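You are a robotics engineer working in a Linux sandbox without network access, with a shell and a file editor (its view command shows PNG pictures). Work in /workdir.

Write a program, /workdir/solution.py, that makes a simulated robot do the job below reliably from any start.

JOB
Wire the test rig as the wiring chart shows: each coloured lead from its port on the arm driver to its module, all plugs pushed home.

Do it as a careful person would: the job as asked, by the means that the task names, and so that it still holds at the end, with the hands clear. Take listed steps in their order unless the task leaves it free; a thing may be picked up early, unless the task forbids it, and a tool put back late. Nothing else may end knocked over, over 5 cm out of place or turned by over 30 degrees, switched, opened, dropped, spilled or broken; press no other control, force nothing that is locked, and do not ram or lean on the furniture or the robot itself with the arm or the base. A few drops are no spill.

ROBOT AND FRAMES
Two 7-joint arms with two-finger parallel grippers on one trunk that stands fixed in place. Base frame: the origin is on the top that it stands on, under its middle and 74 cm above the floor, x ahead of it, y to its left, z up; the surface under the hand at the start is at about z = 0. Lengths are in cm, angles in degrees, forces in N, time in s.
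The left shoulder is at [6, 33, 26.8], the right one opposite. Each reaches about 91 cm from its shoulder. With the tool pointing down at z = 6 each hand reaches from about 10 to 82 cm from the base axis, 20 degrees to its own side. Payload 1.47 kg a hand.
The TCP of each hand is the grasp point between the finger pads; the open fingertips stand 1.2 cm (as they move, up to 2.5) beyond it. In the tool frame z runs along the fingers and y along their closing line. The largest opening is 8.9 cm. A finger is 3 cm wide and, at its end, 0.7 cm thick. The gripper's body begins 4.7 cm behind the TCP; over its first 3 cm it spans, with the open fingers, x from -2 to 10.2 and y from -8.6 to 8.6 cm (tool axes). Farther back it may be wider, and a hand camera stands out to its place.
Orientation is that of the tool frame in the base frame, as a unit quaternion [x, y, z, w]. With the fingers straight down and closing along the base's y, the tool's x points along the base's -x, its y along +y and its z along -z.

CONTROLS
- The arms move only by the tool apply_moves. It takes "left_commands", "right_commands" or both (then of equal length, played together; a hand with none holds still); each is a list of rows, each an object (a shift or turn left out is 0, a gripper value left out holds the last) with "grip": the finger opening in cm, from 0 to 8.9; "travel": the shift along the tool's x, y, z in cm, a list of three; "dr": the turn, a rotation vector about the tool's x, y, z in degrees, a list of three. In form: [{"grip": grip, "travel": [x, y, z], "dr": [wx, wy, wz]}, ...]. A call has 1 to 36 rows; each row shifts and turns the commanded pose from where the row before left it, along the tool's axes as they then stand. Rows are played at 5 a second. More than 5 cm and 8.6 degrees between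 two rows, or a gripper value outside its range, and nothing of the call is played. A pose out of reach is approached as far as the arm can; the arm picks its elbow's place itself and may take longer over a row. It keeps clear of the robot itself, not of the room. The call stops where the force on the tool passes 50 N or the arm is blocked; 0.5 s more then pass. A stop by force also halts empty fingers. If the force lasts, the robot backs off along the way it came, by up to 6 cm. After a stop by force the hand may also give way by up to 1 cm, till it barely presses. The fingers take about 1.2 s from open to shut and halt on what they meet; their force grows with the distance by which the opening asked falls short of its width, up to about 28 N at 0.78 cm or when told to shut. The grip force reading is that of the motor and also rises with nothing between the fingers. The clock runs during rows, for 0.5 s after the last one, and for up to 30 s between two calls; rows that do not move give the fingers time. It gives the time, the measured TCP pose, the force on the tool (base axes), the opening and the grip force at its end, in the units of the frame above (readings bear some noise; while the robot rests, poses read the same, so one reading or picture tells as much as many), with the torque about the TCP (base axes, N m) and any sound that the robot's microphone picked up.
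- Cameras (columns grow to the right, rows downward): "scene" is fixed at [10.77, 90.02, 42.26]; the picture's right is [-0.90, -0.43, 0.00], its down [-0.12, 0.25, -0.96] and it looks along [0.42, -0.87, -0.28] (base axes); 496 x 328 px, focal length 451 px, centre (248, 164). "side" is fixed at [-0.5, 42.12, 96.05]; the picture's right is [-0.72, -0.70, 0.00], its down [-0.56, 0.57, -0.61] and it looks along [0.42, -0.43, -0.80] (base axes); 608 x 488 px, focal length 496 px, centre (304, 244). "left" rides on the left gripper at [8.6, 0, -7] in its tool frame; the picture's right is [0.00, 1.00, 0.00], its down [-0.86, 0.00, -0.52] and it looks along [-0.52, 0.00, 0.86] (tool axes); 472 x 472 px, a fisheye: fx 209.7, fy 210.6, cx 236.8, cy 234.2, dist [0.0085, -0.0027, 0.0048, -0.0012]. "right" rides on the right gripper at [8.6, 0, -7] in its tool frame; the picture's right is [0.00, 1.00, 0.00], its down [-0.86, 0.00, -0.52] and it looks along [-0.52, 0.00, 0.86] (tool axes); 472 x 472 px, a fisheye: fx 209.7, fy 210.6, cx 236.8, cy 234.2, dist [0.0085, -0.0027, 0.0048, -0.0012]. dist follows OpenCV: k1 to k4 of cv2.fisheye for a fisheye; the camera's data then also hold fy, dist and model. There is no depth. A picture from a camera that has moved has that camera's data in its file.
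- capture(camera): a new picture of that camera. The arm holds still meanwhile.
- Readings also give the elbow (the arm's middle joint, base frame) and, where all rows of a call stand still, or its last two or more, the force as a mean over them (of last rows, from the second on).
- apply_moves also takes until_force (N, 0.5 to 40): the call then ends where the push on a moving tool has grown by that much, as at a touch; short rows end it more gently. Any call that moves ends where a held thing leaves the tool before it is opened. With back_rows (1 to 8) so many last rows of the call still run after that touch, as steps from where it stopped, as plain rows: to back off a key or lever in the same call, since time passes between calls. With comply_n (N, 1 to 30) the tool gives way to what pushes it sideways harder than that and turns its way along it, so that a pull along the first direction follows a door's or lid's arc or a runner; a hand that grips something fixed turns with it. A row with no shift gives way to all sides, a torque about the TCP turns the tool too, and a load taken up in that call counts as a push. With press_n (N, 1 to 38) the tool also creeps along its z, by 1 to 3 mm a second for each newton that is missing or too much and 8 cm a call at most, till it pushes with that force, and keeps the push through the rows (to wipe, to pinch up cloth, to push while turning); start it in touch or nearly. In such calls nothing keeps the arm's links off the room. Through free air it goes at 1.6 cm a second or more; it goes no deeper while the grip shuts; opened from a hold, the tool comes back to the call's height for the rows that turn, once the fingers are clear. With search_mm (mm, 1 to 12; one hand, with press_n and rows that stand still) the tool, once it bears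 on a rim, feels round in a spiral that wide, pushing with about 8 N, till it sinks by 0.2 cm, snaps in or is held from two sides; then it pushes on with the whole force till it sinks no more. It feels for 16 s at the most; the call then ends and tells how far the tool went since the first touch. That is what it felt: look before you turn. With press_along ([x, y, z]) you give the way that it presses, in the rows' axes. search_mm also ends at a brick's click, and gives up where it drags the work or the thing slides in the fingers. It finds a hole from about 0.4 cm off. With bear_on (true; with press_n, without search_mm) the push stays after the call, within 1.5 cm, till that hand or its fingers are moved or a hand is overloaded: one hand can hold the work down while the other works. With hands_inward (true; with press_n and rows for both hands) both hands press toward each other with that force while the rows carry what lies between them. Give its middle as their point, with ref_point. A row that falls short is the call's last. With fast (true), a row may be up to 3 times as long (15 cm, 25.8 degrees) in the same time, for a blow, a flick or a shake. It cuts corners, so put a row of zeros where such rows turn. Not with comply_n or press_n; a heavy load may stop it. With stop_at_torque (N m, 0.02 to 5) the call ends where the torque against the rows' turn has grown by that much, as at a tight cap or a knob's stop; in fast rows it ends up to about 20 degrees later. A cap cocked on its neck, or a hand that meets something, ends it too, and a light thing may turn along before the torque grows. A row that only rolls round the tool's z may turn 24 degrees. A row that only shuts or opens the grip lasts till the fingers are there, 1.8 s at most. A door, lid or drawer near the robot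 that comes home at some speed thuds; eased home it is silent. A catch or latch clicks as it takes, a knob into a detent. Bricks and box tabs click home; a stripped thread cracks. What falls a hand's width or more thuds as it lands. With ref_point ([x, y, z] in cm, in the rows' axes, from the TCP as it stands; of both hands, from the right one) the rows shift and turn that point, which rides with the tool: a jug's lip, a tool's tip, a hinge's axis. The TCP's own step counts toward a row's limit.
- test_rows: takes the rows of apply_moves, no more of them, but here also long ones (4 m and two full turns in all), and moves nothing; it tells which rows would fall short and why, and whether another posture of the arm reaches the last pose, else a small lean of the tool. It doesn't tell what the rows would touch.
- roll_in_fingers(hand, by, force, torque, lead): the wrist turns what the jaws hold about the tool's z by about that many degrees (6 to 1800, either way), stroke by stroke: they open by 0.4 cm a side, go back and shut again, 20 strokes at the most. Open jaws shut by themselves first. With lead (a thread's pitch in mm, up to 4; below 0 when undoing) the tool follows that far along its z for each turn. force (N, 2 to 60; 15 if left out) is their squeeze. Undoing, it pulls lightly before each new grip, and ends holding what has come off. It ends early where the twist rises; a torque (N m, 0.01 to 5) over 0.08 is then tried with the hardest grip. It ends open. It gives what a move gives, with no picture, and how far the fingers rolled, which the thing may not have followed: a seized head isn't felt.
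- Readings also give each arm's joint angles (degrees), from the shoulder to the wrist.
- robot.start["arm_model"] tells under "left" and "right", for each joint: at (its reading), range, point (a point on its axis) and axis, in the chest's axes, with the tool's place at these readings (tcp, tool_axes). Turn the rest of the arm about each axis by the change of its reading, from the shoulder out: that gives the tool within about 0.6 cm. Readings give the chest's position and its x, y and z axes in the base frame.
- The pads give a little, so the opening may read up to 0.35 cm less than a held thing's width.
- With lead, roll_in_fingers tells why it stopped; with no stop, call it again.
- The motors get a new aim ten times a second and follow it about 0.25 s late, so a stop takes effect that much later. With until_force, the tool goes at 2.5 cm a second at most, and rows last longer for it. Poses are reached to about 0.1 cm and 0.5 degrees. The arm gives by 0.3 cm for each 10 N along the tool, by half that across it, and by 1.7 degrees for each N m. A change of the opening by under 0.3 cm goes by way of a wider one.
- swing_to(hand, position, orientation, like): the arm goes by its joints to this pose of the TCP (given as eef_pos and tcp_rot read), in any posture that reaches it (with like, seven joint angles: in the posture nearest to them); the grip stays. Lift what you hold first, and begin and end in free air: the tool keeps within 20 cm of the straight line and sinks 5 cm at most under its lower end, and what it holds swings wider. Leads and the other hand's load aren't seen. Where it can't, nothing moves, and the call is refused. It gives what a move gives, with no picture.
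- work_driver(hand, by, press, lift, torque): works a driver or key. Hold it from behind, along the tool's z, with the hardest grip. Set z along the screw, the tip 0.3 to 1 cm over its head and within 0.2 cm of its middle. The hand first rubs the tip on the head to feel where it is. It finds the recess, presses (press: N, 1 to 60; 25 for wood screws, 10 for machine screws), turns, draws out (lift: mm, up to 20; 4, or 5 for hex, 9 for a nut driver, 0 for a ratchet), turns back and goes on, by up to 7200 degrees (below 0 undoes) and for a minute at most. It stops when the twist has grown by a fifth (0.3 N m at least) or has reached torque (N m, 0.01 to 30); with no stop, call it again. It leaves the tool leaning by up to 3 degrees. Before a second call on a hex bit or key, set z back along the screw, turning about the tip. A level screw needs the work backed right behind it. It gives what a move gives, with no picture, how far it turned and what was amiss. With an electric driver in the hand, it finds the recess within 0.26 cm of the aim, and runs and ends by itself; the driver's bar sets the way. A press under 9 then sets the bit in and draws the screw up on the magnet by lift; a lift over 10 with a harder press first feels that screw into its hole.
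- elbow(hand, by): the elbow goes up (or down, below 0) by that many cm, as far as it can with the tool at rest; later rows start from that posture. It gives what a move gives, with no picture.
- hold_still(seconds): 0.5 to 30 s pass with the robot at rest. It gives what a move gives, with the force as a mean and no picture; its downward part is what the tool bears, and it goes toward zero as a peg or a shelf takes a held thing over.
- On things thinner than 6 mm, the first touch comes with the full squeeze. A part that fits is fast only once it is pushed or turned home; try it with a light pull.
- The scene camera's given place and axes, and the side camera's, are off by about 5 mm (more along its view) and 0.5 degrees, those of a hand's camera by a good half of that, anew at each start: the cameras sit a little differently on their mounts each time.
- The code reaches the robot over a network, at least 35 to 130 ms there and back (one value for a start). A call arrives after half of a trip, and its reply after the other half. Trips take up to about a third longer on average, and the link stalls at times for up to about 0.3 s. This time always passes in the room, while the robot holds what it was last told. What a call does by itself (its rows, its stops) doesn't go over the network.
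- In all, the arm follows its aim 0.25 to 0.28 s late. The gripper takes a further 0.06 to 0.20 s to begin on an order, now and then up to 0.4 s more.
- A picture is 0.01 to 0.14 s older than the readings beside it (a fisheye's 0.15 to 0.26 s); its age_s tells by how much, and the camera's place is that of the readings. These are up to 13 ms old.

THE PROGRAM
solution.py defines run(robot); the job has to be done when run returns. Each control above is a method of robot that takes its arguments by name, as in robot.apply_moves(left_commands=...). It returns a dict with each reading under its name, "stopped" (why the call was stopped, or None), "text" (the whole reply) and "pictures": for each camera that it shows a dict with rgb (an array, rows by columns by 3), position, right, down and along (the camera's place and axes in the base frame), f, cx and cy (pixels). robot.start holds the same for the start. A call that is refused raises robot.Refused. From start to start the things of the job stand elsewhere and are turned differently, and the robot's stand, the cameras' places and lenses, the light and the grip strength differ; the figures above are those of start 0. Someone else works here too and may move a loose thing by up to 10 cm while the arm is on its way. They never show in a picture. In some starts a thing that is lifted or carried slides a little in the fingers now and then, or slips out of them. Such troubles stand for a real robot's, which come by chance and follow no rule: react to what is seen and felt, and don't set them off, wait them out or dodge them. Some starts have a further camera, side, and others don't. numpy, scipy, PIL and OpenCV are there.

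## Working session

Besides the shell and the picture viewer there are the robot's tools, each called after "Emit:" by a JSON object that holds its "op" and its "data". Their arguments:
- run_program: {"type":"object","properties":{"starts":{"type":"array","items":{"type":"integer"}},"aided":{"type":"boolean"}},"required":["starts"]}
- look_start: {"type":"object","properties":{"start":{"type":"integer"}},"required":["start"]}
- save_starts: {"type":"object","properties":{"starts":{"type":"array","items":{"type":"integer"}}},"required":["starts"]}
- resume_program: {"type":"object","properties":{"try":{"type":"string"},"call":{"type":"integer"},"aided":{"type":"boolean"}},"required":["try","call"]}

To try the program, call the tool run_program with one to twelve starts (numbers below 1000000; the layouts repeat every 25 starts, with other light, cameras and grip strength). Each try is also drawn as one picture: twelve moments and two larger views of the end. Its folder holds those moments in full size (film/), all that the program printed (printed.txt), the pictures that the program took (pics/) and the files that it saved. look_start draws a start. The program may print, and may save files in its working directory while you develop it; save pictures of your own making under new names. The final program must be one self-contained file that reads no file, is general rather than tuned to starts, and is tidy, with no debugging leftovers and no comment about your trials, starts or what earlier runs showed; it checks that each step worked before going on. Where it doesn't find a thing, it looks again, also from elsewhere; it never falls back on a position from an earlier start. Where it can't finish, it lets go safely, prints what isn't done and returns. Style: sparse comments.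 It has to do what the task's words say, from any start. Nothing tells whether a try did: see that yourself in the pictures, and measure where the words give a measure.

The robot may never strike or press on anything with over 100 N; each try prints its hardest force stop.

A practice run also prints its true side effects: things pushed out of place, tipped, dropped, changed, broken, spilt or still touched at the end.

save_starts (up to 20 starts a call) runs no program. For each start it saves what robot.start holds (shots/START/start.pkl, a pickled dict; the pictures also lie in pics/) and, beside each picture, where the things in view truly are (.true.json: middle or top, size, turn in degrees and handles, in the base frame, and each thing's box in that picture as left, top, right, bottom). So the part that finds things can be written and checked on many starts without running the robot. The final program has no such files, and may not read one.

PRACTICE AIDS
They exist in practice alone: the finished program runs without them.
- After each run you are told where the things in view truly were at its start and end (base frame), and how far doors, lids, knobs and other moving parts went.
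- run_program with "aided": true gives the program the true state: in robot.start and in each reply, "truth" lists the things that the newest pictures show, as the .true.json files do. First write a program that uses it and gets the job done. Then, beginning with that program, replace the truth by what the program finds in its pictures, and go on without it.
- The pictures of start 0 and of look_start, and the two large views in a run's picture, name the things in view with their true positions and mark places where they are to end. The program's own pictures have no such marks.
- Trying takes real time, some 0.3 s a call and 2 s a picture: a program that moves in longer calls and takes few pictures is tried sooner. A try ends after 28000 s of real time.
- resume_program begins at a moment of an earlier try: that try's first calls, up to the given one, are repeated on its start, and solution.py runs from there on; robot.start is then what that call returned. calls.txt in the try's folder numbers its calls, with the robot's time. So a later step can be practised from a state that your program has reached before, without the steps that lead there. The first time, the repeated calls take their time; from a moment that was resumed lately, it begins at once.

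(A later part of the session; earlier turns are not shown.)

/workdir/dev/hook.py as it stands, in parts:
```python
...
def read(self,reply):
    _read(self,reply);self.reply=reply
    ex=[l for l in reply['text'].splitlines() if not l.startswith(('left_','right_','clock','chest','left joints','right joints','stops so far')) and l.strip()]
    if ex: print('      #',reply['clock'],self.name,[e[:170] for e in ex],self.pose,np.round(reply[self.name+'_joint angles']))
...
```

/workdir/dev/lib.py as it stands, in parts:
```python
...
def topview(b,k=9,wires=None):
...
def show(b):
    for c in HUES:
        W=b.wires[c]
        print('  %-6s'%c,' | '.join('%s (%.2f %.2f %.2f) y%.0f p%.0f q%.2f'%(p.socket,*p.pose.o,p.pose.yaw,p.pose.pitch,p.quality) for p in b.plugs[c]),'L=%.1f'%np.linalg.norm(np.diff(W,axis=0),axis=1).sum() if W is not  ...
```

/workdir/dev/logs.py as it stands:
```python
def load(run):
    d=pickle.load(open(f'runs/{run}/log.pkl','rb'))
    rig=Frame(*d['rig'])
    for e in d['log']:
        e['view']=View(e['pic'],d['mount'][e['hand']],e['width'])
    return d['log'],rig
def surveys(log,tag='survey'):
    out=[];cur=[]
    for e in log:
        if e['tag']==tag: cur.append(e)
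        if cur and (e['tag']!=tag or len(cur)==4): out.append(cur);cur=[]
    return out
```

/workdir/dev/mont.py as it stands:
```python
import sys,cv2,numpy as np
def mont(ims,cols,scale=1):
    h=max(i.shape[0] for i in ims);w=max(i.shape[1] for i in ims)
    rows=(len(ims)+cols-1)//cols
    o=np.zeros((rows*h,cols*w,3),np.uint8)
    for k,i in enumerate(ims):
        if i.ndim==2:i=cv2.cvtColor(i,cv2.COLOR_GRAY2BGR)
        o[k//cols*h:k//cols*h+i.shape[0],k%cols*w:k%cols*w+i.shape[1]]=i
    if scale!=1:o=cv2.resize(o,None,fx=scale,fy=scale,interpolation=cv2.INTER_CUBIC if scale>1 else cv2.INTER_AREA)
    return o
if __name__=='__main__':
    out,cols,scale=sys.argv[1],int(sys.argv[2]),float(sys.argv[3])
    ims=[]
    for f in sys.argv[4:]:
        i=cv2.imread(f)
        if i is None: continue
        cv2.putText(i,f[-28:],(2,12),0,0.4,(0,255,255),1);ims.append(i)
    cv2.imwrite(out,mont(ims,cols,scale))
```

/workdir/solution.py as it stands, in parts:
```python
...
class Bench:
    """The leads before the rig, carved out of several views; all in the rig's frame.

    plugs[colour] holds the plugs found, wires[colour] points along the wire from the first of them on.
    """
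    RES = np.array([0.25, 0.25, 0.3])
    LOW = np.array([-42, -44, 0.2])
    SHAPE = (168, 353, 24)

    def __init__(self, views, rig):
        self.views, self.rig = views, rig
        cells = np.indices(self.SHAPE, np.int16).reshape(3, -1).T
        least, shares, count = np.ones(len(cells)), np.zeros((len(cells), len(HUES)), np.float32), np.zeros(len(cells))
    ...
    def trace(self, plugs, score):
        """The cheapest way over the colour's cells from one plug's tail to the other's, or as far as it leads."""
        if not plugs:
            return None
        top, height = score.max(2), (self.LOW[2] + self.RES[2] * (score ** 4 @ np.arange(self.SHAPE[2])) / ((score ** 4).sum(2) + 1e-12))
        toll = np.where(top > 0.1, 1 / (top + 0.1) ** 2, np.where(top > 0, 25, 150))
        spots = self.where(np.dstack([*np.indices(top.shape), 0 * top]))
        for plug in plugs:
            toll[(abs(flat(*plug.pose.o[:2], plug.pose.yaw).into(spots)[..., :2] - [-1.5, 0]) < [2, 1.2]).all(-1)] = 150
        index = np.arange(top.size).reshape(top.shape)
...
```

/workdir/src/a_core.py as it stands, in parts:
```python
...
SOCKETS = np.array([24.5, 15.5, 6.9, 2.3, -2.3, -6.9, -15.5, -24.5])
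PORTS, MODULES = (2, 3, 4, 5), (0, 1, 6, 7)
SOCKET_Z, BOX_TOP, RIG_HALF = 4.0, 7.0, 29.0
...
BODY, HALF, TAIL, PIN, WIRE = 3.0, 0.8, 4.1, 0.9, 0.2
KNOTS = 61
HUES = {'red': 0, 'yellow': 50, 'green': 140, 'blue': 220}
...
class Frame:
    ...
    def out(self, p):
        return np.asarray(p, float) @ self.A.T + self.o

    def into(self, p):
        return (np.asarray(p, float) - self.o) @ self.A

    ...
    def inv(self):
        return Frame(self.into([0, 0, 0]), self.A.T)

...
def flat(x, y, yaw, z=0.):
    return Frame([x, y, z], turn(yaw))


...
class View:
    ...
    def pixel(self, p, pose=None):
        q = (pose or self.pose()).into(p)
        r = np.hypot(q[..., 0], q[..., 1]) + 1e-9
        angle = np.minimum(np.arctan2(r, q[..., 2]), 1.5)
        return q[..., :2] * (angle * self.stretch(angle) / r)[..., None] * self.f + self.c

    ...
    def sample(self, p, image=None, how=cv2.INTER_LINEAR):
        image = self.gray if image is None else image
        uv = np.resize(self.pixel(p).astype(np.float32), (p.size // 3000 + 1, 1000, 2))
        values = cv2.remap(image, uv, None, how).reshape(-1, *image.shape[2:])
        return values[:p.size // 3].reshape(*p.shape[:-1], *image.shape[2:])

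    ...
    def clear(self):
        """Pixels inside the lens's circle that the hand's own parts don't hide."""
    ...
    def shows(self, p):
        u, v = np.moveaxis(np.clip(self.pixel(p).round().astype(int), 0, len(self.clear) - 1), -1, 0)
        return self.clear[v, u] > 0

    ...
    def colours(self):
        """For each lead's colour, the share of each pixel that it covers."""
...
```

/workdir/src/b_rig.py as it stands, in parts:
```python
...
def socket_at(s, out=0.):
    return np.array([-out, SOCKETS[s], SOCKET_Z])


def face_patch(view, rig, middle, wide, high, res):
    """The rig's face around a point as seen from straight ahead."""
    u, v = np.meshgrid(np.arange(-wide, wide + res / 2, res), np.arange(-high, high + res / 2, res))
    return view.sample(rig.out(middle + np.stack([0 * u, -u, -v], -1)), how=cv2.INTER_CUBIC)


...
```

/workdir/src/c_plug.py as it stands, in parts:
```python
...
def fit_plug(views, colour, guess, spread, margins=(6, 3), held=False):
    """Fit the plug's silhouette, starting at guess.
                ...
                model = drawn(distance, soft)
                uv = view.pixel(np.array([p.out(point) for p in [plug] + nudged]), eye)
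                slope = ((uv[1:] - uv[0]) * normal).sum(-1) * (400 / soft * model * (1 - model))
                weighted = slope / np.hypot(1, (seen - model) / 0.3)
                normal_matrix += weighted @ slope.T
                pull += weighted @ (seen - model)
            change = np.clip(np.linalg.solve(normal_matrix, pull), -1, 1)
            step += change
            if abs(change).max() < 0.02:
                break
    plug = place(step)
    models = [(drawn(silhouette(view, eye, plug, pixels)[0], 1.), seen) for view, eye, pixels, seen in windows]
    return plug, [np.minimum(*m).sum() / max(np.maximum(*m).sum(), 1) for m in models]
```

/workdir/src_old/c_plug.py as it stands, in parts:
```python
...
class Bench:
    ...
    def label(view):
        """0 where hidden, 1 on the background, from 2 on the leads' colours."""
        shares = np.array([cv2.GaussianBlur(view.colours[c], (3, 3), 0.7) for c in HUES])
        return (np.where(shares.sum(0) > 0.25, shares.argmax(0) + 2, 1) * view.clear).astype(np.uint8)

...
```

```bash
cd /workdir && cut -c1-260 runs/010_start15/printed.txt
```

```text
1.8/3.4  right [ 36.09 -47.83  32.06   0.     0.  ] [  43.  -48.  -46.  126.  -32.   92. -173.] [-0.1  0.3  0.5] 8.89
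[ 28.7  -36.39  36.23] 240.98475668441813
      # 10.8 left ['left hand out of reach, approached as far as the arm can: row 12 (row 12: the arm is stretched; short by 0.8 cm and 3.0 degrees)'] [ 30.26 -25.82  35.31 203.93  13.26] [ 60.  49.   9.  24.   7. 107.  92.]
6.2/10.8  left [ 30.26 -25.82  35.31 203.93  13.26] [ 60.  49.   9.  24.   7. 107.  92.] [ 0.3 -0.3 -0.2] 2.6
      # 12.9 left ['left hand out of reach, approached as far as the arm can: row 1 (row 1: the arm is stretched; short by 1.3 cm and 6.0 degrees)'] [ 30.29 -25.81  35.23 203.94  13.24] [ 60.  49.   9.  25.   7. 107.  92.]
8.6/12.9  left [ 30.29 -25.81  35.23 203.94  13.24] [ 60.  49.   9.  25.   7. 107.  92.] [-0.4 -0.1 -0.3] 2.6
      # 22.4 left ['left hand out of reach, approached as far as the arm can: row 1'] [38.45 11.9  27.02 -0.23 -0.11] [  30.  -17.    2.  128.    1.   70. -148.]
[47.39 11.82  0.  ] 0.0 0.7784631848335266
19.7/26.2  left [40.3  30.87  9.09  9.59 14.78] [  12.  -17.  -10.  165.  -19.   18. -151.] [ 0.2 -0.5  0.1] 8.87
23.4/29.9  left [40.51 19.9   9.89 40.24 -0.12] [  20.   -7.    1.  148.    0.   38. -120.] [ 0.3 -0.9 -0.8] 8.87
27.4/34.0  left [ 40.36   7.89  10.01 -30.16   0.02] [  28.    3.    8.  136.   -1.   40. -173.] [-0.5  0.   0.4] 8.87
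30.8/37.0  left [41.23 -8.3   8.96 -0.12 14.82] [  46.   20.    6.  119.  -24.   35. -109.] [-0.3 -0.2 -0.1] 8.87
rig [47.53 12.04  0.  ] 0.0560783006927749 [17] [ 0.33  0.03  0.28 -0.14 -0.19 -0.13]
48.8/52.1  left [ 45.39  31.25  15.9   15.06 -15.3 ] [   6.    2.   -5.  125.    4.   68. -167.] [0.02 0.04 0.08] 8.87
   red [(None, array([ -5.43, -26.92,   0.85]), 26, 2, np.float64(0.91)), (None, array([ -8.55, -20.45,   0.82]), 26, 1, np.float64(0.91))]
   yellow [(None, array([-6.85, -8.57,  0.82]), 14, 0, np.float64(0.94)), (None, array([-9.03, -1.17,  0.9 ]), 19, 0, np.float64(0.92))]
   green [(None, array([-7.25, 20.2 ,  0.83]), 21, 0, np.float64(0.94)), (None, array([-9.76, 26.99,  0.81]), 21, -1, np.float64(0.91))]
   blue [(None, array([-1.  ,  6.05,  0.96]), 34, 1, np.float64(0.91)), (None, array([-4.59, 12.21,  0.92]), 33, 1, np.float64(0.91))]
      # 64.3 left ['left hand out of reach, approached as far as the arm can: row 1'] [39.44  8.75 12.16  0.23  0.11] [  22.   -2.   13.  138.    1.   44. -144.]
touch -2 0 [-1.9  -3.02  2.79] [-0.4  0.3  0.1] False
      # 74.4 left ["stopped in row 9 (left hand): the force on the tool changed by as much as was asked; the commanded pose now lies on the row's line, as far along as the tool got"] [44.89  9.    5.29 40.13  0.11] [  26.   14.    5.  131.   -2.   34. -106.]
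touch -2.7 40 [-2.64 -3.03  5.29] [-0.5 -0.4  1. ] True
      # 79.5 left ["stopped in row 12 (left hand): the force on the tool changed by as much as was asked; the commanded pose now lies on the row's line, as far along as the tool got"] [44.36  8.93  3.95 39.88  0.07] [  26.   16.    6.  132.   -3.   32. -106.]
touch -3.3 40 [-3.17 -3.1   3.95] [-0.4  0.6  0. ] True
      # 84.8 left ["stopped in row 14 (left hand): the force on the tool changed by as much as was asked; the commanded pose now lies on the row's line, as far along as the tool got"] [43.69  8.96  3.22 39.99  0.07] [  26.   16.    6.  134.   -4.   30. -105.]
touch -3.9 40 [-3.84 -3.07  3.22] [-1.3 -0.2 -0.1] True
touch -4.5 40 [-4.62 -3.02  2.86] [-0.2  0.1 -0.3] False
      # 96.2 left ["stopped in row 13 (left hand): the force on the tool changed by as much as was asked; the commanded pose now lies on the row's line, as far along as the tool got"] [44.88  9.12  2.75 20.15  0.34] [  22.   18.    9.  132.   -6.   30. -124.]
touch -2.7 20 [-2.65 -2.91  2.75] [-0.9 -0.5  0.7] True
touch -3.2 20 [-3.27 -2.95  2.83] [-0.1 -0.3  0.7] False
[[ -4.64  -5.17  -5.69  -6.21  -6.73  -7.25  -7.78  -8.32  -8.85  -9.37  -9.87 -10.41]
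 [  3.64   3.3    2.96   2.61   2.27   1.92   1.58   1.26   0.93   0.57   0.19  -0.13]
 [  0.84   0.75   0.67   0.58   0.51   0.45   0.4    0.37   0.37   0.36   0.29   0.23]]
      # 108.1 left ["stopped in row 6 (left hand): the force on the tool changed by as much as was asked; the commanded pose now lies on the row's line, as far along as the tool got"] [40.24 14.08  2.54 32.88  0.15] [  19.    9.   10.  146.   -4.   25. -115.]
94.2/108.1 down left [40.24 14.08  2.54 32.88  0.15] [  19.    9.   10.  146.   -4.   25. -115.] [-0.1 -0.6  0.2] 1.84
96.5/110.4 shut left [40.32 14.03  2.62 32.88 -0.08] [  19.    9.   10.  145.   -4.   26. -115.] [-0.25 -0.4  -0.42] 0.38
101.5/112.4 lift left [40.24 14.07  3.65 32.88  0.11] [  18.    7.   10.  145.   -3.   27. -116.] [ 0.5  0.  -0.3] 0.31
110.2/116.4 tug left [35.31 15.92  3.6  -0.23  0.11] [  17.   -1.   13.  156.    0.   25. -150.] [ 0.2  0.1 -0.5] 0.31
130.9/135.1  left [ 45.32  31.11  16.1   14.57 -14.85] [  -0.    1.    1.  125.    4.   68. -167.] [ 0.   -0.05 -0.08] 8.87
   red [(None, array([ -8.55, -20.42,   0.87]), 26, 1, np.float64(0.92)), (None, array([ -5.43, -26.89,   0.88]), 26, 1, np.float64(0.91))]
   yellow [(None, array([-6.83, -8.59,  0.8 ]), 14, 0, np.float64(0.95)), (None, array([-9.1 , -1.2 ,  0.87]), 18, 0, np.float64(0.93))]
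   green [(None, array([-7.25, 20.2 ,  0.82]), 21, 0, np.float64(0.93)), (None, array([-9.74, 27.01,  0.79]), 21, 0, np.float64(0.92))]
   blue [(None, array([-4.57, 11.87,  0.87]), 16, 0, np.float64(0.93)), (None, array([-4.73,  3.85,  0.88]), -1, 1, np.float64(0.92))]
pre [-6.82 -8.53  0.8 ] 14.883808792974401 [np.float64(0.9611432406786579)]
148.7/152.4 down left [37.35  2.56  3.15 14.72 14.96] [ 19.  15.  27. 139. -46.  28. -79.] [ 0.3  0.  -0.1] 2.86
[ 0.05 -0.03  0.18 -0.17 -0.04]
G [ 2.77  0.04 -3.18] 0.16107652707756917 -14.957418361570905
  inhand [ 2.77 -0.   -3.18] -0.0 -15.0 [0.93] 1.59
  inhand [ 2.48 -0.   -2.93] 0.0 -16.4 [0.94] 1.59
155.0/157.8 carried left [41.42 -3.55  6.3   0.25 14.82] [ 19.  20.  30. 126. -41.  32. -99.] [-0.2  0.2  0.3] 1.59
  inhand [ 2.55 -0.   -2.92] -0.0 -16.2 [0.94] 1.59
161.0/161.7 aligned left [42.74 -3.45  6.31 -0.15 14.82] [  18.   22.   29.  124.  -41.   33. -101.] [ 0.  -0.8 -0.1] 1.59
      # 165.2 left ['the left tool went since the first touch: [0.72, -0.04, 0.1]', 'heard: snap', 'stopped in row 4 (left hand): it sank and bears again, or is held from two sides; the commanded pose is now the measured one'] [44.13 -3.52  6.47 -0.24 12.97] [
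165.7/165.2 pressed left [44.13 -3.52  6.47 -0.24 12.97] [  17.   24.   30.  121.  -39.   36. -105.] [-7.7   1.14  1.81] 1.59
   at [ 0.01 -0.02 -0.01]
166.5/166.4 open left [44.13 -3.53  6.47 -0.24 13.1 ] [  17.   24.   30.  121.  -39.   36. -105.] [-0.29  0.15  0.14] 2.59
pre [-4.55 11.95  0.8 ] 15.987223469292054 [np.float64(0.9605614991793365)]
173.2/174.4 down left [41.1  23.37  2.97 16.21  0.11] [ -11.    5.   26.  151.   -5.   25. -145.] [ 0.   0.1 -0.2] 2.79
[ 0.01 -0.08  0.    0.22  0.11]
G [ 1.96  0.07 -2.16] -0.22434812954056293 -0.11351016147403144
  inhand [ 1.98  0.   -2.16] -0.0 -0.1 [0.95] 1.6
  inhand [ 1.97  0.   -2.18] -0.0 -1.3 [0.95] 1.6
180.5/179.3 carried left [43.16 27.54  6.28  0.11  0.23] [ -12.    0.   20.  148.   -0.   31. -171.] [ 0.2  0.  -0.7] 1.6
  inhand [ 2.06 -0.   -2.23] -0.0 2.0 [0.95] 1.6
187.8/184.0 aligned left [44.27 27.56  6.19  0.11  0.23] [ -12.    2.   20.  146.   -2.   32. -170.] [0.6 0.3 0.1] 1.6
      # 187.9 left ['the left tool went since the first touch: [0.69, 0.03, 0.12]', 'heard: snap', 'stopped in row 4 (left hand): it sank and bears again, or is held from two sides; the commanded pose is now the measured one'] [45.71 27.55  6.28 -0.13 -2.98] [
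193.8/187.9 pressed left [45.71 27.55  6.28 -0.13 -2.98] [ -12.    6.   19.  140.   -2.   37. -171.] [-7.83 -0.37  2.7 ] 1.6
   at [ 0.06 -0.01  0.02]
195.3/189.1 open left [45.72 27.55  6.28 -0.13 -2.98] [ -12.    6.   19.  140.   -2.   37. -171.] [-0.34  0.07  0.08] 2.62
211.7/205.9  left [ 45.37  31.11  15.95  15.11 -14.91] [ -17.    2.   17.  125.    4.   68. -166.] [ 0.26 -0.06  0.18] 8.86
   red [(None, array([ -8.55, -20.42,   0.86]), 25, 0, np.float64(0.92)), (None, array([ -5.44, -26.89,   0.87]), 26, 0, np.float64(0.91))]
   yellow [(6, array([  0.04, -15.5 ,   4.  ]), 0, 0, np.float64(0.89)), (None, array([-9.09, -0.89,  0.9 ]), 28, 1, np.float64(0.92))]
   green [(None, array([-7.25, 20.21,  0.82]), 21, 0, np.float64(0.94)), (None, array([-9.75, 27.03,  0.8 ]), 21, 0, np.float64(0.92))]
   blue [(1, array([ 0.07, 15.5 ,  4.  ]), 0, 0, np.float64(0.81)), (None, array([-4.42,  3.6 ,  0.89]), -8, 1, np.float64(0.91))]
```

```bash
cd /workdir && cat > src/b_zchart.py <<'E'


def word(patch):
    """Dark lettering cut out of a patch and brought to one size, with its ratio of width to height."""
    ink = np.clip(1 - patch / np.median(patch), 0, 1)
    ink /= max(np.percentile(ink, 97), 0.05)
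    rows = ndi.gaussian_filter1d(ink.mean(1), 1)
    bands, _ = ndi.label(rows > 0.4 * rows[len(rows) // 3:-len(rows) // 3].max())
    middle = bands[len(rows) // 3:-len(rows) // 3]
    ink = ink[bands == np.bincount(middle, middle > 0).argmax()]
    columns = np.flatnonzero(ink.mean(0) > 0.22)
    if len(ink) < 5 or len(columns) < 10:
        return None
    ink = ink[:, columns[0]:columns[-1] + 1]
    picture = cv2.GaussianBlur(cv2.resize(ink, (96, 16), interpolation=cv2.INTER_AREA), (0, 0), 1.6, sigmaY=0.8)
    picture -= picture.mean()
    return picture / np.linalg.norm(picture), ink.shape[1] / len(ink)


def module_name(views, rig, s):
    """The name on a module's front, from the view that shows it best."""
    middle = socket_at(s) + [0, 0, 1.7]
    corners = rig.out(middle + [[0, y, z] for y in np.linspace(-3, 3, 7) for z in (-0.7, 0.7)])

    def size(view):
        return view.shows(corners).all() * cv2.contourArea(cv2.convexHull(view.pixel(corners).astype(np.float32)))
    best = max(views, key=size)
    return word(face_patch(best, rig, middle, 3.0, 1.1, 0.04)) if size(best) > 150 else None


def chart_rows(view, rig):
    """The chart's rows from the top down: the lead's colour and the module's name at the end of its bar."""
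    res = 0.08
    u, v = np.meshgrid(np.arange(34, -34, -res), np.arange(50, 6, -res))
    wall = rig.out(np.stack([np.full(u.shape, 30.), u, v], -1))
    shown = view.shows(wall)
    bars = []
    for colour in HUES:
        painted = (view.sample(wall, view.colours[colour]) > 0.5) & shown
        count, _, stats, middles = cv2.connectedComponentsWithStats(painted.astype(np.uint8))
        bars.append([(middles[n, 1], stats[n, 0] + stats[n, 2], colour) for n in range(1, count)
                     if stats[n, 2] > max(15, 1.5 * stats[n, 3])][:12])

    def askew(rows):
        gaps = np.diff([r[0] for r in rows])
        return (np.ptp(gaps) + np.ptp([r[1] for r in rows]) + 1) / max(gaps.mean(), 1e-6)
    charts = [rows for rows in map(sorted, itertools.product(*bars)) if askew(rows) < 0.5]
    if not charts:
        return None
    rows = min(charts, key=lambda rows: rows[0][1] * -1 / (rows[-1][0] - rows[0][0]) + askew(rows))
    gap = (rows[-1][0] - rows[0][0]) / 3
    gray, found = view.sample(wall, how=cv2.INTER_CUBIC), []
    for row, end, colour in rows:
        box = np.s_[max(round(row - 0.33 * gap), 0):round(row + 0.33 * gap) + 1, round(end + 0.08 * gap):round(end + 2.5 * gap)]
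        found.append((colour, word(gray[box]) if gray[box].size and shown[box].mean() > 0.97 else None))
    return found


def read_chart(view, views, rig):
    """Each colour's port and module socket, or None where the reading isn't sure."""
    rows, names = chart_rows(view, rig), [module_name(views, rig, s) for s in MODULES]
    if rows is None or any(w is None for w in names + [w for _, w in rows]):
        return None
    alike = np.array([[(a[0] * b[0]).sum() - 0.5 * abs(np.log(a[1] / b[1])) for b in names] for _, a in rows])
    print(alike)
    second, best = sorted((alike[range(4), p].sum(), p) for p in itertools.permutations(range(4)))[-2:]
    if best[0] - second[0] < 0.2 or alike[range(4), best[1]].min() < 0.3:
        return None
    return {colour: (port, MODULES[m]) for (colour, _), port, m in zip(rows, PORTS, best[1])}
E
cat > /tmp/a.py <<'E'
exec(open('dev/lib.py').read());exec(open('dev/logs.py').read())
log,rig=load('009_start15')
V=[e['view'] for e in log if e['tag'] in('cal','survey')]
ims=[]
nm=lambda w:cv2.resize(np.clip(w[0]*2500+128,0,255).astype(np.uint8),None,fx=3,fy=3)
for s in MODULES: w=module_name(V,rig,s);ims.append(nm(w));print(w[1])
for e in log:
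    if e['tag']=='chart':
        t=time.time();print(read_chart(e['view'],V,rig),time.time()-t)
        for c,w in chart_rows(e['view'],rig): ims.append(nm(w));print(c,w[1])
for run in('006_start2','006_start11'):
    log,rig=load(run);V=[e['view'] for e in log if e['tag'] in('cal',)][:4]+[e['view'] for e in surveys(log)[0]]
    for s in MODULES: w=module_name(V,rig,s);ims.append(nm(w));print(w[1])
cv2.imwrite('v/a.png',mont(ims,4))
E
python3 /tmp/a.py
```

```text
4.137931034482759
5.115384615384615
5.84Traceback (most recent call last):
  File "/tmp/a.py", line 6, in <module>
    for s in MODULES: w=module_name(V,rig,s);ims.append(nm(w));print(w[1])
                                                        ~~^^^
  File "/tmp/a.py", line 5, in <lambda>
    nm=lambda w:cv2.resize(np.clip(w[0]*2500+128,0,255).astype(np.uint8),None,fx=3,fy=3)
                                   ~^^^
TypeError: 'NoneType' object is not subscriptable
```

View /workdir/v/a.png

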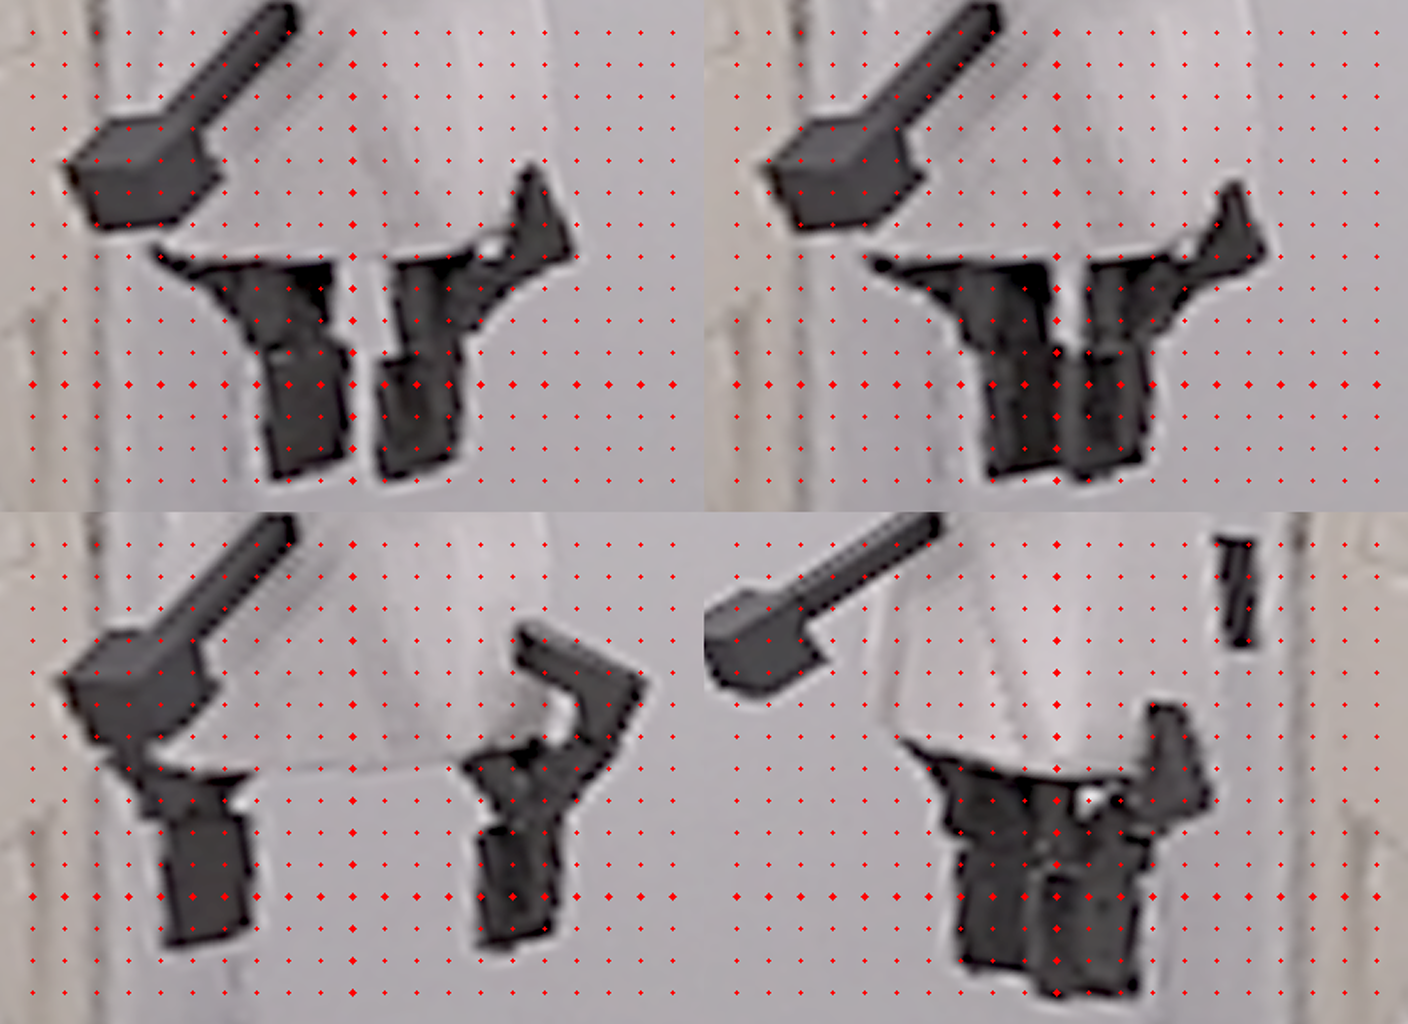

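```bash
cd /workdir && cat > /tmp/a.py <<'E'
exec(open('dev/lib.py').read());exec(open('dev/logs.py').read())
log,rig=load('009_start15')
ims=[]
for e in log:
    v=e['view']
    if e['tag'] not in('cal','survey','chart'): continue
    for s in MODULES:
        ims.append(np.clip(face_patch(v,rig,socket_at(s)+[0,0,1.7],3.5,1.5,0.04)*1.5,0,255).astype(np.uint8))
    for s in MODULES:
        u,w=np.meshgrid(np.arange(3.5,-3.5,-0.04),np.arange(3,0,-0.04))
        ims.append(np.clip(v.sample(rig.out(np.stack([w,u+SOCKETS[s],7+0*u],-1)))*1.5,0,255).astype(np.uint8))
cv2.imwrite('v/a.png',mont(ims,8))
E
python3 /tmp/a.py
```

```text
(no output)
```

View /workdir/v/a.png

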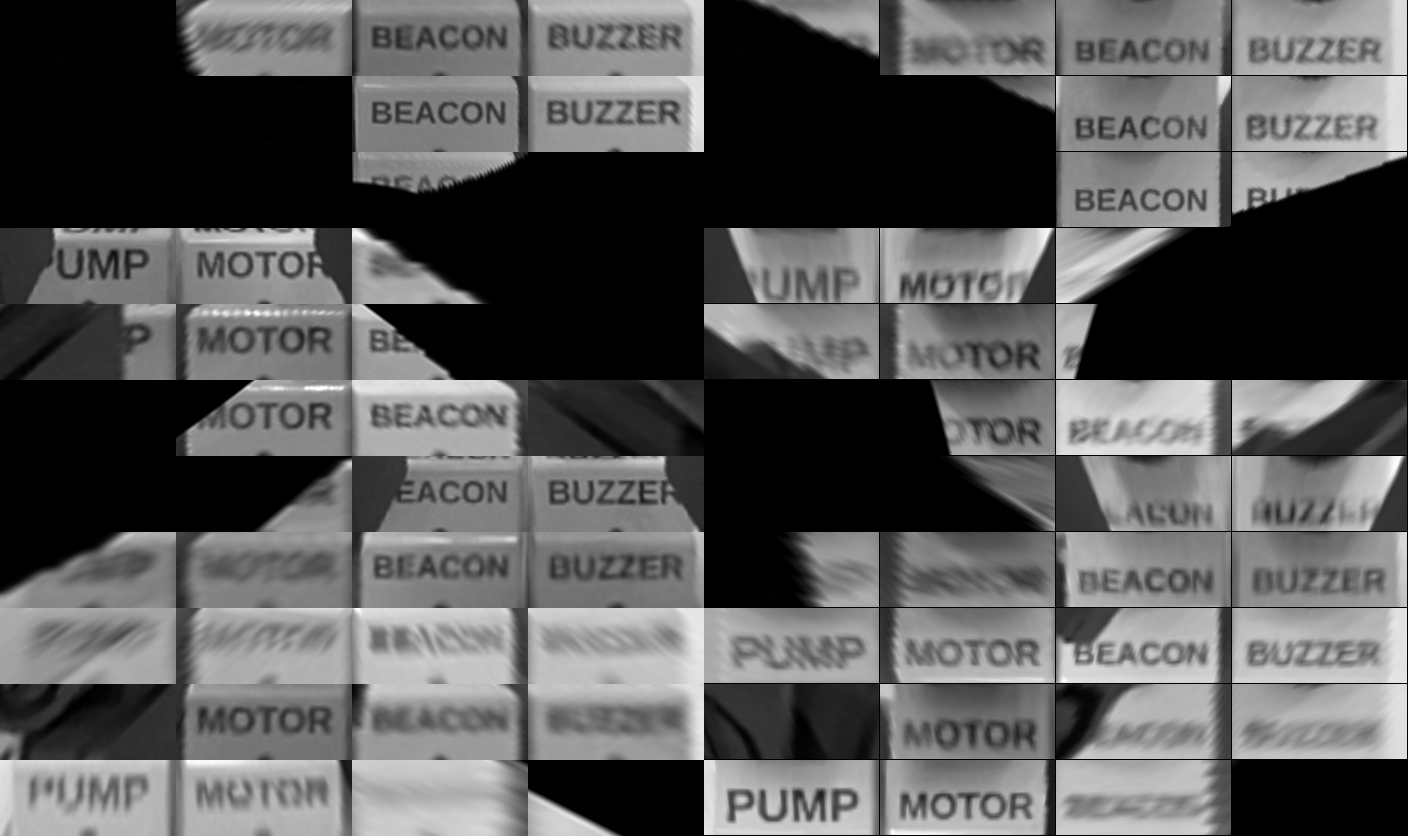

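```bash
cd /workdir && sed -i 's/face_patch(best, rig, middle, 3.0, 1.1, 0.04)/face_patch(best, rig, middle, 2.96, 0.92, 0.04)/' src/b_zchart.py && cat > /tmp/a.py <<'E'
exec(open('dev/lib.py').read());exec(open('dev/logs.py').read())
log,rig=load('009_start15')
V=[e['view'] for e in log if e['tag'] in('cal','survey','chart')]
ims=[]
nm=lambda w:cv2.resize(np.clip(w[0]*2500+128,0,255).astype(np.uint8),None,fx=3,fy=3)
for s in MODULES: w=module_name(V,rig,s);ims.append(nm(w));print(w[1])
for e in log:
    if e['tag']=='chart':
        t=time.time();print(read_chart(e['view'],V,rig),time.time()-t)
        for c,w in chart_rows(e['view'],rig): ims.append(nm(w));print(c,w[1])
cv2.imwrite('v/a.png',mont(ims,4))
E
python3 /tmp/a.py
cat > src/d_bench.py <<'E'


class Plug:
    def __init__(self, pose, socket=None, quality=1.):
        self.pose, self.socket, self.quality = pose, socket, quality
        self.middle, self.tail = pose.out([[-BODY / 2, 0, 0], [-TAIL, 0, 0]])

    @cached_property
    def balls(self):
        """Centres and radii of balls that fill the plug."""
        return np.c_[self.pose.out(np.outer([-0.6, -1.2, -1.8, -2.4, -3.5], [1, 0, 0])), [HALF] * 4 + [0.4]]


def span(path):
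    return np.linalg.norm(np.diff(path, axis=-2), axis=-1).sum(-1)


def resample(path):
    along = np.r_[0, np.cumsum(np.linalg.norm(np.diff(path, axis=0), axis=1))]
    return np.column_stack([np.interp(np.linspace(0, along[-1], KNOTS), along, x) for x in path.T])


def crossings(a, b):
    """Indices of the segments of path a and of path b that cross as seen from above."""
    def straddles(p, q):
        d = np.diff(p, axis=0)
        side = np.outer(d[:, 0], q[:, 1]) - np.outer(d[:, 1], q[:, 0]) > (d[:, 0] * p[1:, 1] - d[:, 1] * p[1:, 0])[:, None]
        return side[:, 1:] != side[:, :-1]
    return np.nonzero(straddles(a, b) & straddles(b, a).T)


class Bench:
    """The leads before the rig, carved out of several views; all in the rig's frame.

    plugs[colour] holds the plugs found, wires[colour] points along the wire from the first of them on.
    """
    RES, LOW, SHAPE = np.array([0.25, 0.25, 0.3]), np.array([-42, -44, 0.2]), (168, 353, 24)

    def __init__(self, views, rig):
        self.views, self.rig = views, rig
        cells = np.indices(self.SHAPE, np.int16).reshape(3, -1).T
        least, count = np.ones(len(cells), np.float32), np.zeros(len(cells), np.int16)
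        shares = np.zeros((len(cells), len(HUES)), np.float32)
        for view in views:
            blurred = cv2.GaussianBlur(np.dstack(list(view.colours.values())), (5, 5), 0.8)
            seen = view.sample(rig.out(self.where(cells)), np.where(view.clear[..., None], blurred, np.float32(99)))
            total = seen @ np.ones(len(HUES), np.float32)
            cells, least, shares, count, seen, total = (a[total > 0.15] for a in (cells, least, shares, count, seen, total))
            shown = total < 1.5
            least, shares, count = np.minimum(least, total), shares + seen * shown[:, None], count + shown
        cells, least, shares, count = (a[count >= 2] for a in (cells, least, shares, count))
        self.plugs, self.wires = {}, {}
        for colour, share in zip(HUES, shares.T):
            own = (share > 0.33 * shares.sum(1)) & (share > 0.7)
            score = np.zeros(self.SHAPE, np.float32)
            score[tuple(cells.T)] = np.where(own, least * np.minimum(share / count + 0.3, 1), 0.02)
            self.plugs[colour] = self.find_plugs(colour, score > 0.25)
            self.wires[colour] = self.trace(self.plugs[colour], score)
        self.sort_crossings()

    @property
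    def complete(self):
        return all(len(self.plugs[c]) == 2 and abs(span(self.wires[c]) - LENGTH) < 4 for c in HUES)

    def where(self, cells):
        return self.LOW + cells * self.RES

    def find_plugs(self, colour, filled):
        cells = np.argwhere(filled)
        points = self.where(cells)
        found = []
        for s in range(len(SOCKETS)):
            home = Frame(socket_at(s))
            if (abs(home.into(points) - [-BODY / 2, 0, 0]) < [BODY / 2, HALF, HALF]).all(1).sum() > 200:
                pose, overlap = fit_plug(self.views, colour, self.rig * home, (0.5, 0, 0, 0, 0, 0))
                if overlap and np.median(overlap) > 0.72:
                    found.append(Plug(self.rig.inv() * pose, s, np.median(overlap)))
        ball = np.linalg.norm((np.moveaxis(np.indices((5, 5, 3)), 0, -1) - [2, 2, 1]) * self.RES, axis=-1) < 0.62
        names = ndi.label(ndi.binary_erosion(filled, ball, mask=filled), np.ones((3, 3, 3)))[0][tuple(cells.T)]
        blobs = [points[names == n] for n in range(1, names.max(initial=0) + 1)]
        for blob in sorted(blobs, key=lambda b: abs(np.log(len(b) / 200)) + (abs(b[0, 1]) > RIG_HALF + 3)):
            for _ in range(3):
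                for plug in found:
                    blob = blob[~(abs(plug.pose.into(blob) - [-2, 0, 0]) < [2.8, 1.2, 1.6]).all(1)]
                if not 12 < len(blob) < 2000 or sum(p.quality > 0.85 or p.socket is not None for p in found) > 1:
                    break
                apart = np.linalg.norm(blob - blob.mean(0), axis=1)
                part = np.linalg.norm(blob - blob[apart.argmax()], axis=1) < (2.6 if apart.max() > 2.2 else 9)
                plug = self.fit_loose(colour, blob[part], points)
                if plug and all(np.linalg.norm(p.middle - plug.middle) > 1.4 for p in found):
                    found.append(plug)
                blob = blob[~part]
        return sorted(found, key=lambda p: (p.socket is None, -p.quality))[:2]

    def fit_loose(self, colour, core, points):
        middle = core.mean(0)
        wire = points[abs(np.linalg.norm(points - middle, axis=1) - 3.8) < 0.8] - middle
        if len(wire) < 5:
            return None
        along = np.linalg.svd((core - middle)[:, :2], full_matrices=False)[2][0]
        yaw = np.degrees(np.arctan2(along[1], along[0])) + 180 * ((wire[:, :2] @ along).mean() > 0)
        best = Plug(Frame(), None, 0.)
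        for by in (0, 180, 60, 300, 120, 240):
            guess = self.rig * flat(*middle[:2], yaw + by, max(HALF, middle[2] - 0.3)) * flat(BODY / 2, 0, 0)
            pose, overlap = fit_plug(self.views, colour, guess, (0.5, 0.5, 0.2, 15, 4, 4))
            plug = Plug(self.rig.inv() * pose, None, np.median(overlap) if len(overlap) > 1 else 0.)
            if plug.quality > best.quality and plug.middle[2] > 0.4:
                best = plug
            if best.quality > 0.86 or by == 180 and not 0.5 < best.quality < 0.8:
                break
        return best if best.quality > 0.72 else None

    def trace(self, plugs, score):
        """The cheapest way over the colour's cells from one plug's tail to the other's, or as far as it leads."""
        top, weight = score.max(2).ravel(), (score ** 4).reshape(-1, self.SHAPE[2]) + 1e-12
        index = np.arange(top.size).reshape(self.SHAPE[:2])
        spots = self.where(np.c_[(*np.divmod(index.ravel(), self.SHAPE[1]), weight @ np.arange(self.SHAPE[2]) / weight.sum(1))])
        toll = np.where(top > 0.1, 1 / (top + 0.1) ** 2, np.where(top > 0, 25, 200))
        for plug in plugs:
            body = flat(*plug.middle[:2], plug.pose.yaw).into(spots)
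            toll[(abs(body[:, :2]) < [2, 1.2]).all(1) & (spots[:, 2] < plug.middle[2] + 2)] = 200
        links = [(index[:-1], index[1:], 1), (index[:, :-1], index[:, 1:], 1),
                 (index[:-1, :-1], index[1:, 1:], 1.41), (index[:-1, 1:], index[1:, :-1], 1.41)]
        a, b, far = np.hstack([np.reshape(np.broadcast_arrays(*link), (3, -1)) for link in links])
        a, b = a.astype(int), b.astype(int)
        graph = csr_matrix(((toll[a] + toll[b]) * far / 2, (a, b)), (top.size, top.size))

        def way(first, last=None):
            cost, before = dijkstra(graph, False, first, True)
            if last is None:
                rest = np.flatnonzero(before >= 0)
                steps = dijkstra(csr_matrix((np.ones(len(rest)), (before[rest], rest)), graph.shape), True, first)
                last = np.argmax(8 * steps - cost)
            path = [last]
            while path[-1] != first:
                path.append(before[path[-1]])
            return path[::-1]

        ends = [np.argmin(np.linalg.norm((spots - p.tail)[:, :2], axis=1)) for p in plugs]
        path = way(*ends) if ends else way(way(np.argmax(top * (abs(spots[:, 1]) < RIG_HALF)))[-1])
        if len(path) < 10:
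            return None if len(plugs) < 2 else resample(np.array([p.tail for p in plugs]))
        points, sure = spots[path], top[path] > 0.3
        sure[[0, -1]] = True
        for k, plug in zip((0, -1), plugs):
            points[k] = plug.tail
        points[:, 2] = ndi.median_filter(np.interp(range(len(path)), np.flatnonzero(sure), points[sure, 2]), 7, mode='nearest')
        return resample(ndi.gaussian_filter1d(points, 1.5, axis=0, mode='nearest'))

    def sort_crossings(self):
        """Where two wires cross at about one height, the one whose colour shows there lies on top."""
        for pair in itertools.combinations([c for c in HUES if self.wires[c] is not None], 2):
            wires = [self.wires[c] for c in pair]
            for knots in zip(*crossings(*wires)):
                near = [w[max(k - 1, 0):k + 3] for w, k in zip(wires, knots)]
                if abs(near[0][:, 2].mean() - near[1][:, 2].mean()) < 0.7:
                    lines = [self.rig.out(resample(n)) for n in near]
                    shown = [sum(v.sample(line, v.colours[c]).min() for v in self.views if v.shows(line).all())
                             for c, line in zip(pair, lines)]
                    upper, lower = near if shown[0] > shown[1] else near[::-1]
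                    lower[:, 2] = max(WIRE, min(lower[:, 2].mean(), upper[:, 2].mean() - 2 * WIRE))
                    upper[:, 2] = np.maximum(upper[:, 2], lower[0, 2] + 2 * WIRE)
E
sed -i 's/^KNOTS = 61/LENGTH, KNOTS = 38., 61  # the wire between the plugs, and how many points stand for it/' src/a_core.py
sed -i 's/if abs(change).max() < 0.02:/if abs(change).max() < 0.012 * margin:/' src/c_plug.py
cat > /tmp/a2.py <<'E'
exec(open('dev/lib.py').read());exec(open('dev/logs.py').read())
ims=[];B=[]
for run,ks in(('006_start11',(1,2,3,4,5,6,7)),('006_start2',(0,3,4)),('010_start15',(0,2))):
  log,rig=load(run)
  S=surveys(log)
  for k in ks:
    t=time.time();b=Bench([e["view"] for e in S[k]],rig);print(run,k,time.time()-t,b.complete);show(b);ims.append(topview(b,7))
    B.append({c:([(p.pose.o,p.pose.A,p.socket) for p in b.plugs[c]],b.wires[c]) for c in HUES})
cv2.imwrite('v/b.png',mont(ims,3));pickle.dump(B,open('/tmp/B.pkl','wb'))
E
python3 /tmp/a2.py
```

```text
4.25
5.28
6.090909090909091
5.32
[[-0.151  0.3    0.84   0.177]
 [ 0.799  0.081 -0.205 -0.001]
 [-0.075 -0.032  0.145  0.881]
 [ 0.07   0.743  0.038 -0.008]]
{'yellow': (2, 6), 'red': (3, 0), 'green': (4, 7), 'blue': (5, 1)} 0.7591540813446045
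yellow 5.818181818181818
red 3.96
green 5.291666666666667
blue 5.08
[[-0.207  0.278  0.847  0.17 ]
 [ 0.815  0.086 -0.204  0.003]
 [-0.062 -0.059  0.134  0.869]
 [ 0.059  0.771  0.073 -0.011]]
{'yellow': (2, 6), 'red': (3, 0), 'green': (4, 7), 'blue': (5, 1)} 0.8771929740905762
yellow 5.818181818181818
red 4.125
green 5.291666666666667
blue 5.0
[[-0.228  0.193  0.94   0.217]
 [ 0.825  0.073 -0.197 -0.023]
 [-0.105 -0.097  0.151  0.823]
 [ 0.043  0.748  0.086 -0.022]]
{'yellow': (2, 6), 'red': (3, 0), 'green': (4, 7), 'blue': (5, 1)} 0.8093471527099609
yellow 6.0
red 4.083333333333333
green 5.434782608695652
blue 4.96
006_start11 1 3.9490554332733154 False
  red    None (-2.69 -15.23 0.88) y9 p1 q0.94 L=36.6
  yellow None (-2.52 -0.53 0.85) y10 p0 q0.95 | None (-1.32 -7.64 0.87) y10 p1 q0.94 L=37.8
  green  None (-2.10 22.01 0.81) y5 p-0 q0.93 | None (-1.49 14.85 0.79) y5 p-1 q0.91 L=37.8
  blue   1 (0.04 15.50 4.00) y-0 p0 q0.91 | None (-7.36 3.55 0.84) y-13 p0 q0.93 L=38.2
006_start11 2 3.2475342750549316 False
  red     L=4.0
  yellow None (-2.53 -0.52 0.86) y10 p1 q0.95 | None (-1.33 -7.62 0.81) y10 p-1 q0.91 L=37.8
  green  None (-2.10 22.01 0.77) y5 p-1 q0.93 | None (-1.50 14.85 0.76) y6 p-1 q0.91 L=37.9
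  blue   1 (0.03 15.50 4.00) y-0 p0 q0.91 | 5 (0.15 -6.90 4.00) y-0 p0 q0.86 L=38.3
006_start11 3 2.9525578022003174 False
  red     L=4.3
  yellow 2 (0.03 6.90 4.00) y-0 p0 q0.90 | None (-1.13 -7.86 0.83) y-4 p-0 q0.91 L=38.0
  green  None (-2.11 22.01 0.79) y5 p-0 q0.93 | None (-1.50 14.86 0.78) y6 p-1 q0.92 L=37.9
  blue   1 (0.03 15.50 4.00) y-0 p0 q0.90 | 5 (0.13 -6.90 4.00) y-0 p0 q0.88 L=38.3
006_start11 4 3.234257936477661 False
  red    None (-2.85 -15.22 0.98) y9 p1 q0.92 | None (-1.77 -22.36 0.97) y8 p0 q0.90 L=37.8
  yellow 2 (-0.04 6.90 4.00) y-0 p0 q0.89 L=42.5
  green  None (-2.18 22.08 0.68) y6 p-1 q0.91 | None (-1.62 14.80 0.81) y5 p-0 q0.91 L=37.9
  blue   1 (-0.03 15.50 4.00) y-0 p0 q0.90 | 5 (-0.61 -6.90 4.00) y-0 p0 q0.79 L=38.3
006_start11 5 4.912721872329712 True
  red    None (-0.93 2.21 3.95) y9 p12 q0.93 | None (-2.14 -22.56 0.97) y-41 p1 q0.90 L=37.8
  yellow 2 (-0.03 6.90 4.00) y-0 p0 q0.89 | None (-1.22 -8.03 0.82) y-9 p-0 q0.80 L=37.9
  green  None (-2.19 22.09 0.66) y6 p-1 q0.91 | None (-1.60 14.83 0.76) y5 p-1 q0.90 L=37.9
  blue   1 (-0.04 15.50 4.00) y-0 p0 q0.90 | 5 (-0.62 -6.90 4.00) y-0 p0 q0.77 L=38.5
006_start11 6 3.3969571590423584 True
  red    None (-1.13 5.24 0.88) y-1 p0 q0.92 | None (-3.01 26.05 0.73) y41 p-1 q0.87 L=38.1
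  yellow 2 (-0.03 6.90 4.00) y-0 p0 q0.91 | None (-1.21 -8.01 0.88) y-10 p-0 q0.82 L=38.1
  green  None (-2.03 20.55 0.73) y-2 p-0 q0.92 | None (-1.61 14.81 0.80) y5 p0 q0.91 L=40.3
  blue   1 (-0.06 15.50 4.00) y-0 p0 q0.90 | 5 (-0.63 -6.90 4.00) y-0 p0 q0.80 L=38.4
006_start11 7 4.748856067657471 False
  red    None (-5.99 22.77 0.79) y45 p-0 q0.90 | None (-0.99 4.86 1.02) y4 p3 q0.89 L=37.9
  yellow 2 (0.04 6.90 4.00) y-0 p0 q0.92 L=42.8
  green  None (-1.66 21.06 0.83) y34 p0 q0.87 L=42.3
  blue   5 (-0.56 -6.90 4.00) y-0 p0 q0.73 | None (-0.80 -3.59 2.19) y-33 p-11 q0.94 L=38.0
006_start2 0 3.490644931793213 False
  red    None (-10.90 -19.29 0.91) y29 p1 q0.89 | None (-7.43 -25.61 0.89) y29 p0 q0.88 L=8.1
  yellow None (-3.01 -4.80 0.82) y12 p-0 q0.93 | None (-1.51 -11.79 0.95) y13 p2 q0.92 L=37.7
  green  None (-12.65 15.78 0.87) y24 p0 q0.89 | None (-15.53 22.46 0.82) y25 p-0 q0.89 L=35.2
  blue   None (-1.94 13.82 0.85) y6 p0 q0.90 | None (-1.26 6.68 0.86) y6 p0 q0.90 L=38.0
006_start2 3 3.5558993816375732 False
  red    None (-7.45 -25.58 0.91) y29 p1 q0.89 | None (-10.91 -19.28 0.93) y29 p1 q0.89 L=8.3
  yellow None (-1.52 -11.79 0.97) y13 p3 q0.92 | None (-3.42 -2.08 0.83) y18 p-0 q0.92 L=37.8
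  green  None (-12.65 15.79 0.85) y23 p0 q0.90 | None (-15.52 22.50 0.79) y25 p-0 q0.89 L=35.1
  blue   1 (0.00 15.50 4.00) y0 p0 q0.87 | None (-1.32 -8.40 1.30) y-30 p10 q0.91 L=38.1
006_start2 4 4.257498741149902 False
  red    None (-7.43 -25.61 0.89) y29 p1 q0.89 | None (-10.91 -19.27 0.94) y29 p2 q0.88 L=8.1
  yellow 6 (-0.11 -15.50 4.00) y0 p0 q0.86 | None (-2.43 -15.93 0.96) y16 p2 q0.82 L=4.4
  green  None (-12.66 15.78 0.84) y24 p1 q0.90 | None (-15.53 22.47 0.81) y25 p0 q0.88 L=35.2
  blue   1 (-0.01 15.50 4.00) y0 p0 q0.83 | None (-10.87 -17.88 1.02) y-56 p-0 q0.88 L=38.1
010_start15 0 2.979154586791992 True
  red    None (-5.43 -26.92 0.85) y26 p1 q0.91 | None (-8.55 -20.46 0.82) y26 p1 q0.91 L=37.6
  yellow None (-6.85 -8.57 0.82) y14 p-0 q0.94 | None (-9.03 -1.17 0.90) y19 p-0 q0.92 L=37.6
  green  None (-7.25 20.20 0.83) y21 p-0 q0.94 | None (-9.76 26.99 0.81) y21 p-1 q0.91 L=37.6
  blue   None (-1.01 6.05 0.96) y34 p1 q0.91 | None (-4.60 12.21 0.92) y33 p1 q0.91 L=37.9
010_start15 2 3.4239022731781006 True
  red    None (-8.57 -20.42 0.87) y26 p1 q0.92 | None (-5.44 -26.89 0.87) y26 p0 q0.91 L=37.9
  yellow 6 (0.03 -15.50 4.00) y-0 p0 q0.89 | None (-9.09 -0.89 0.90) y28 p1 q0.92 L=37.9
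  green  None (-7.25 20.21 0.82) y21 p-0 q0.94 | None (-9.75 27.03 0.80) y21 p-0 q0.92 L=37.8
  blue   1 (0.07 15.50 4.00) y-0 p0 q0.81 | None (-4.42 3.60 0.89) y-8 p1 q0.91 L=38.0
```

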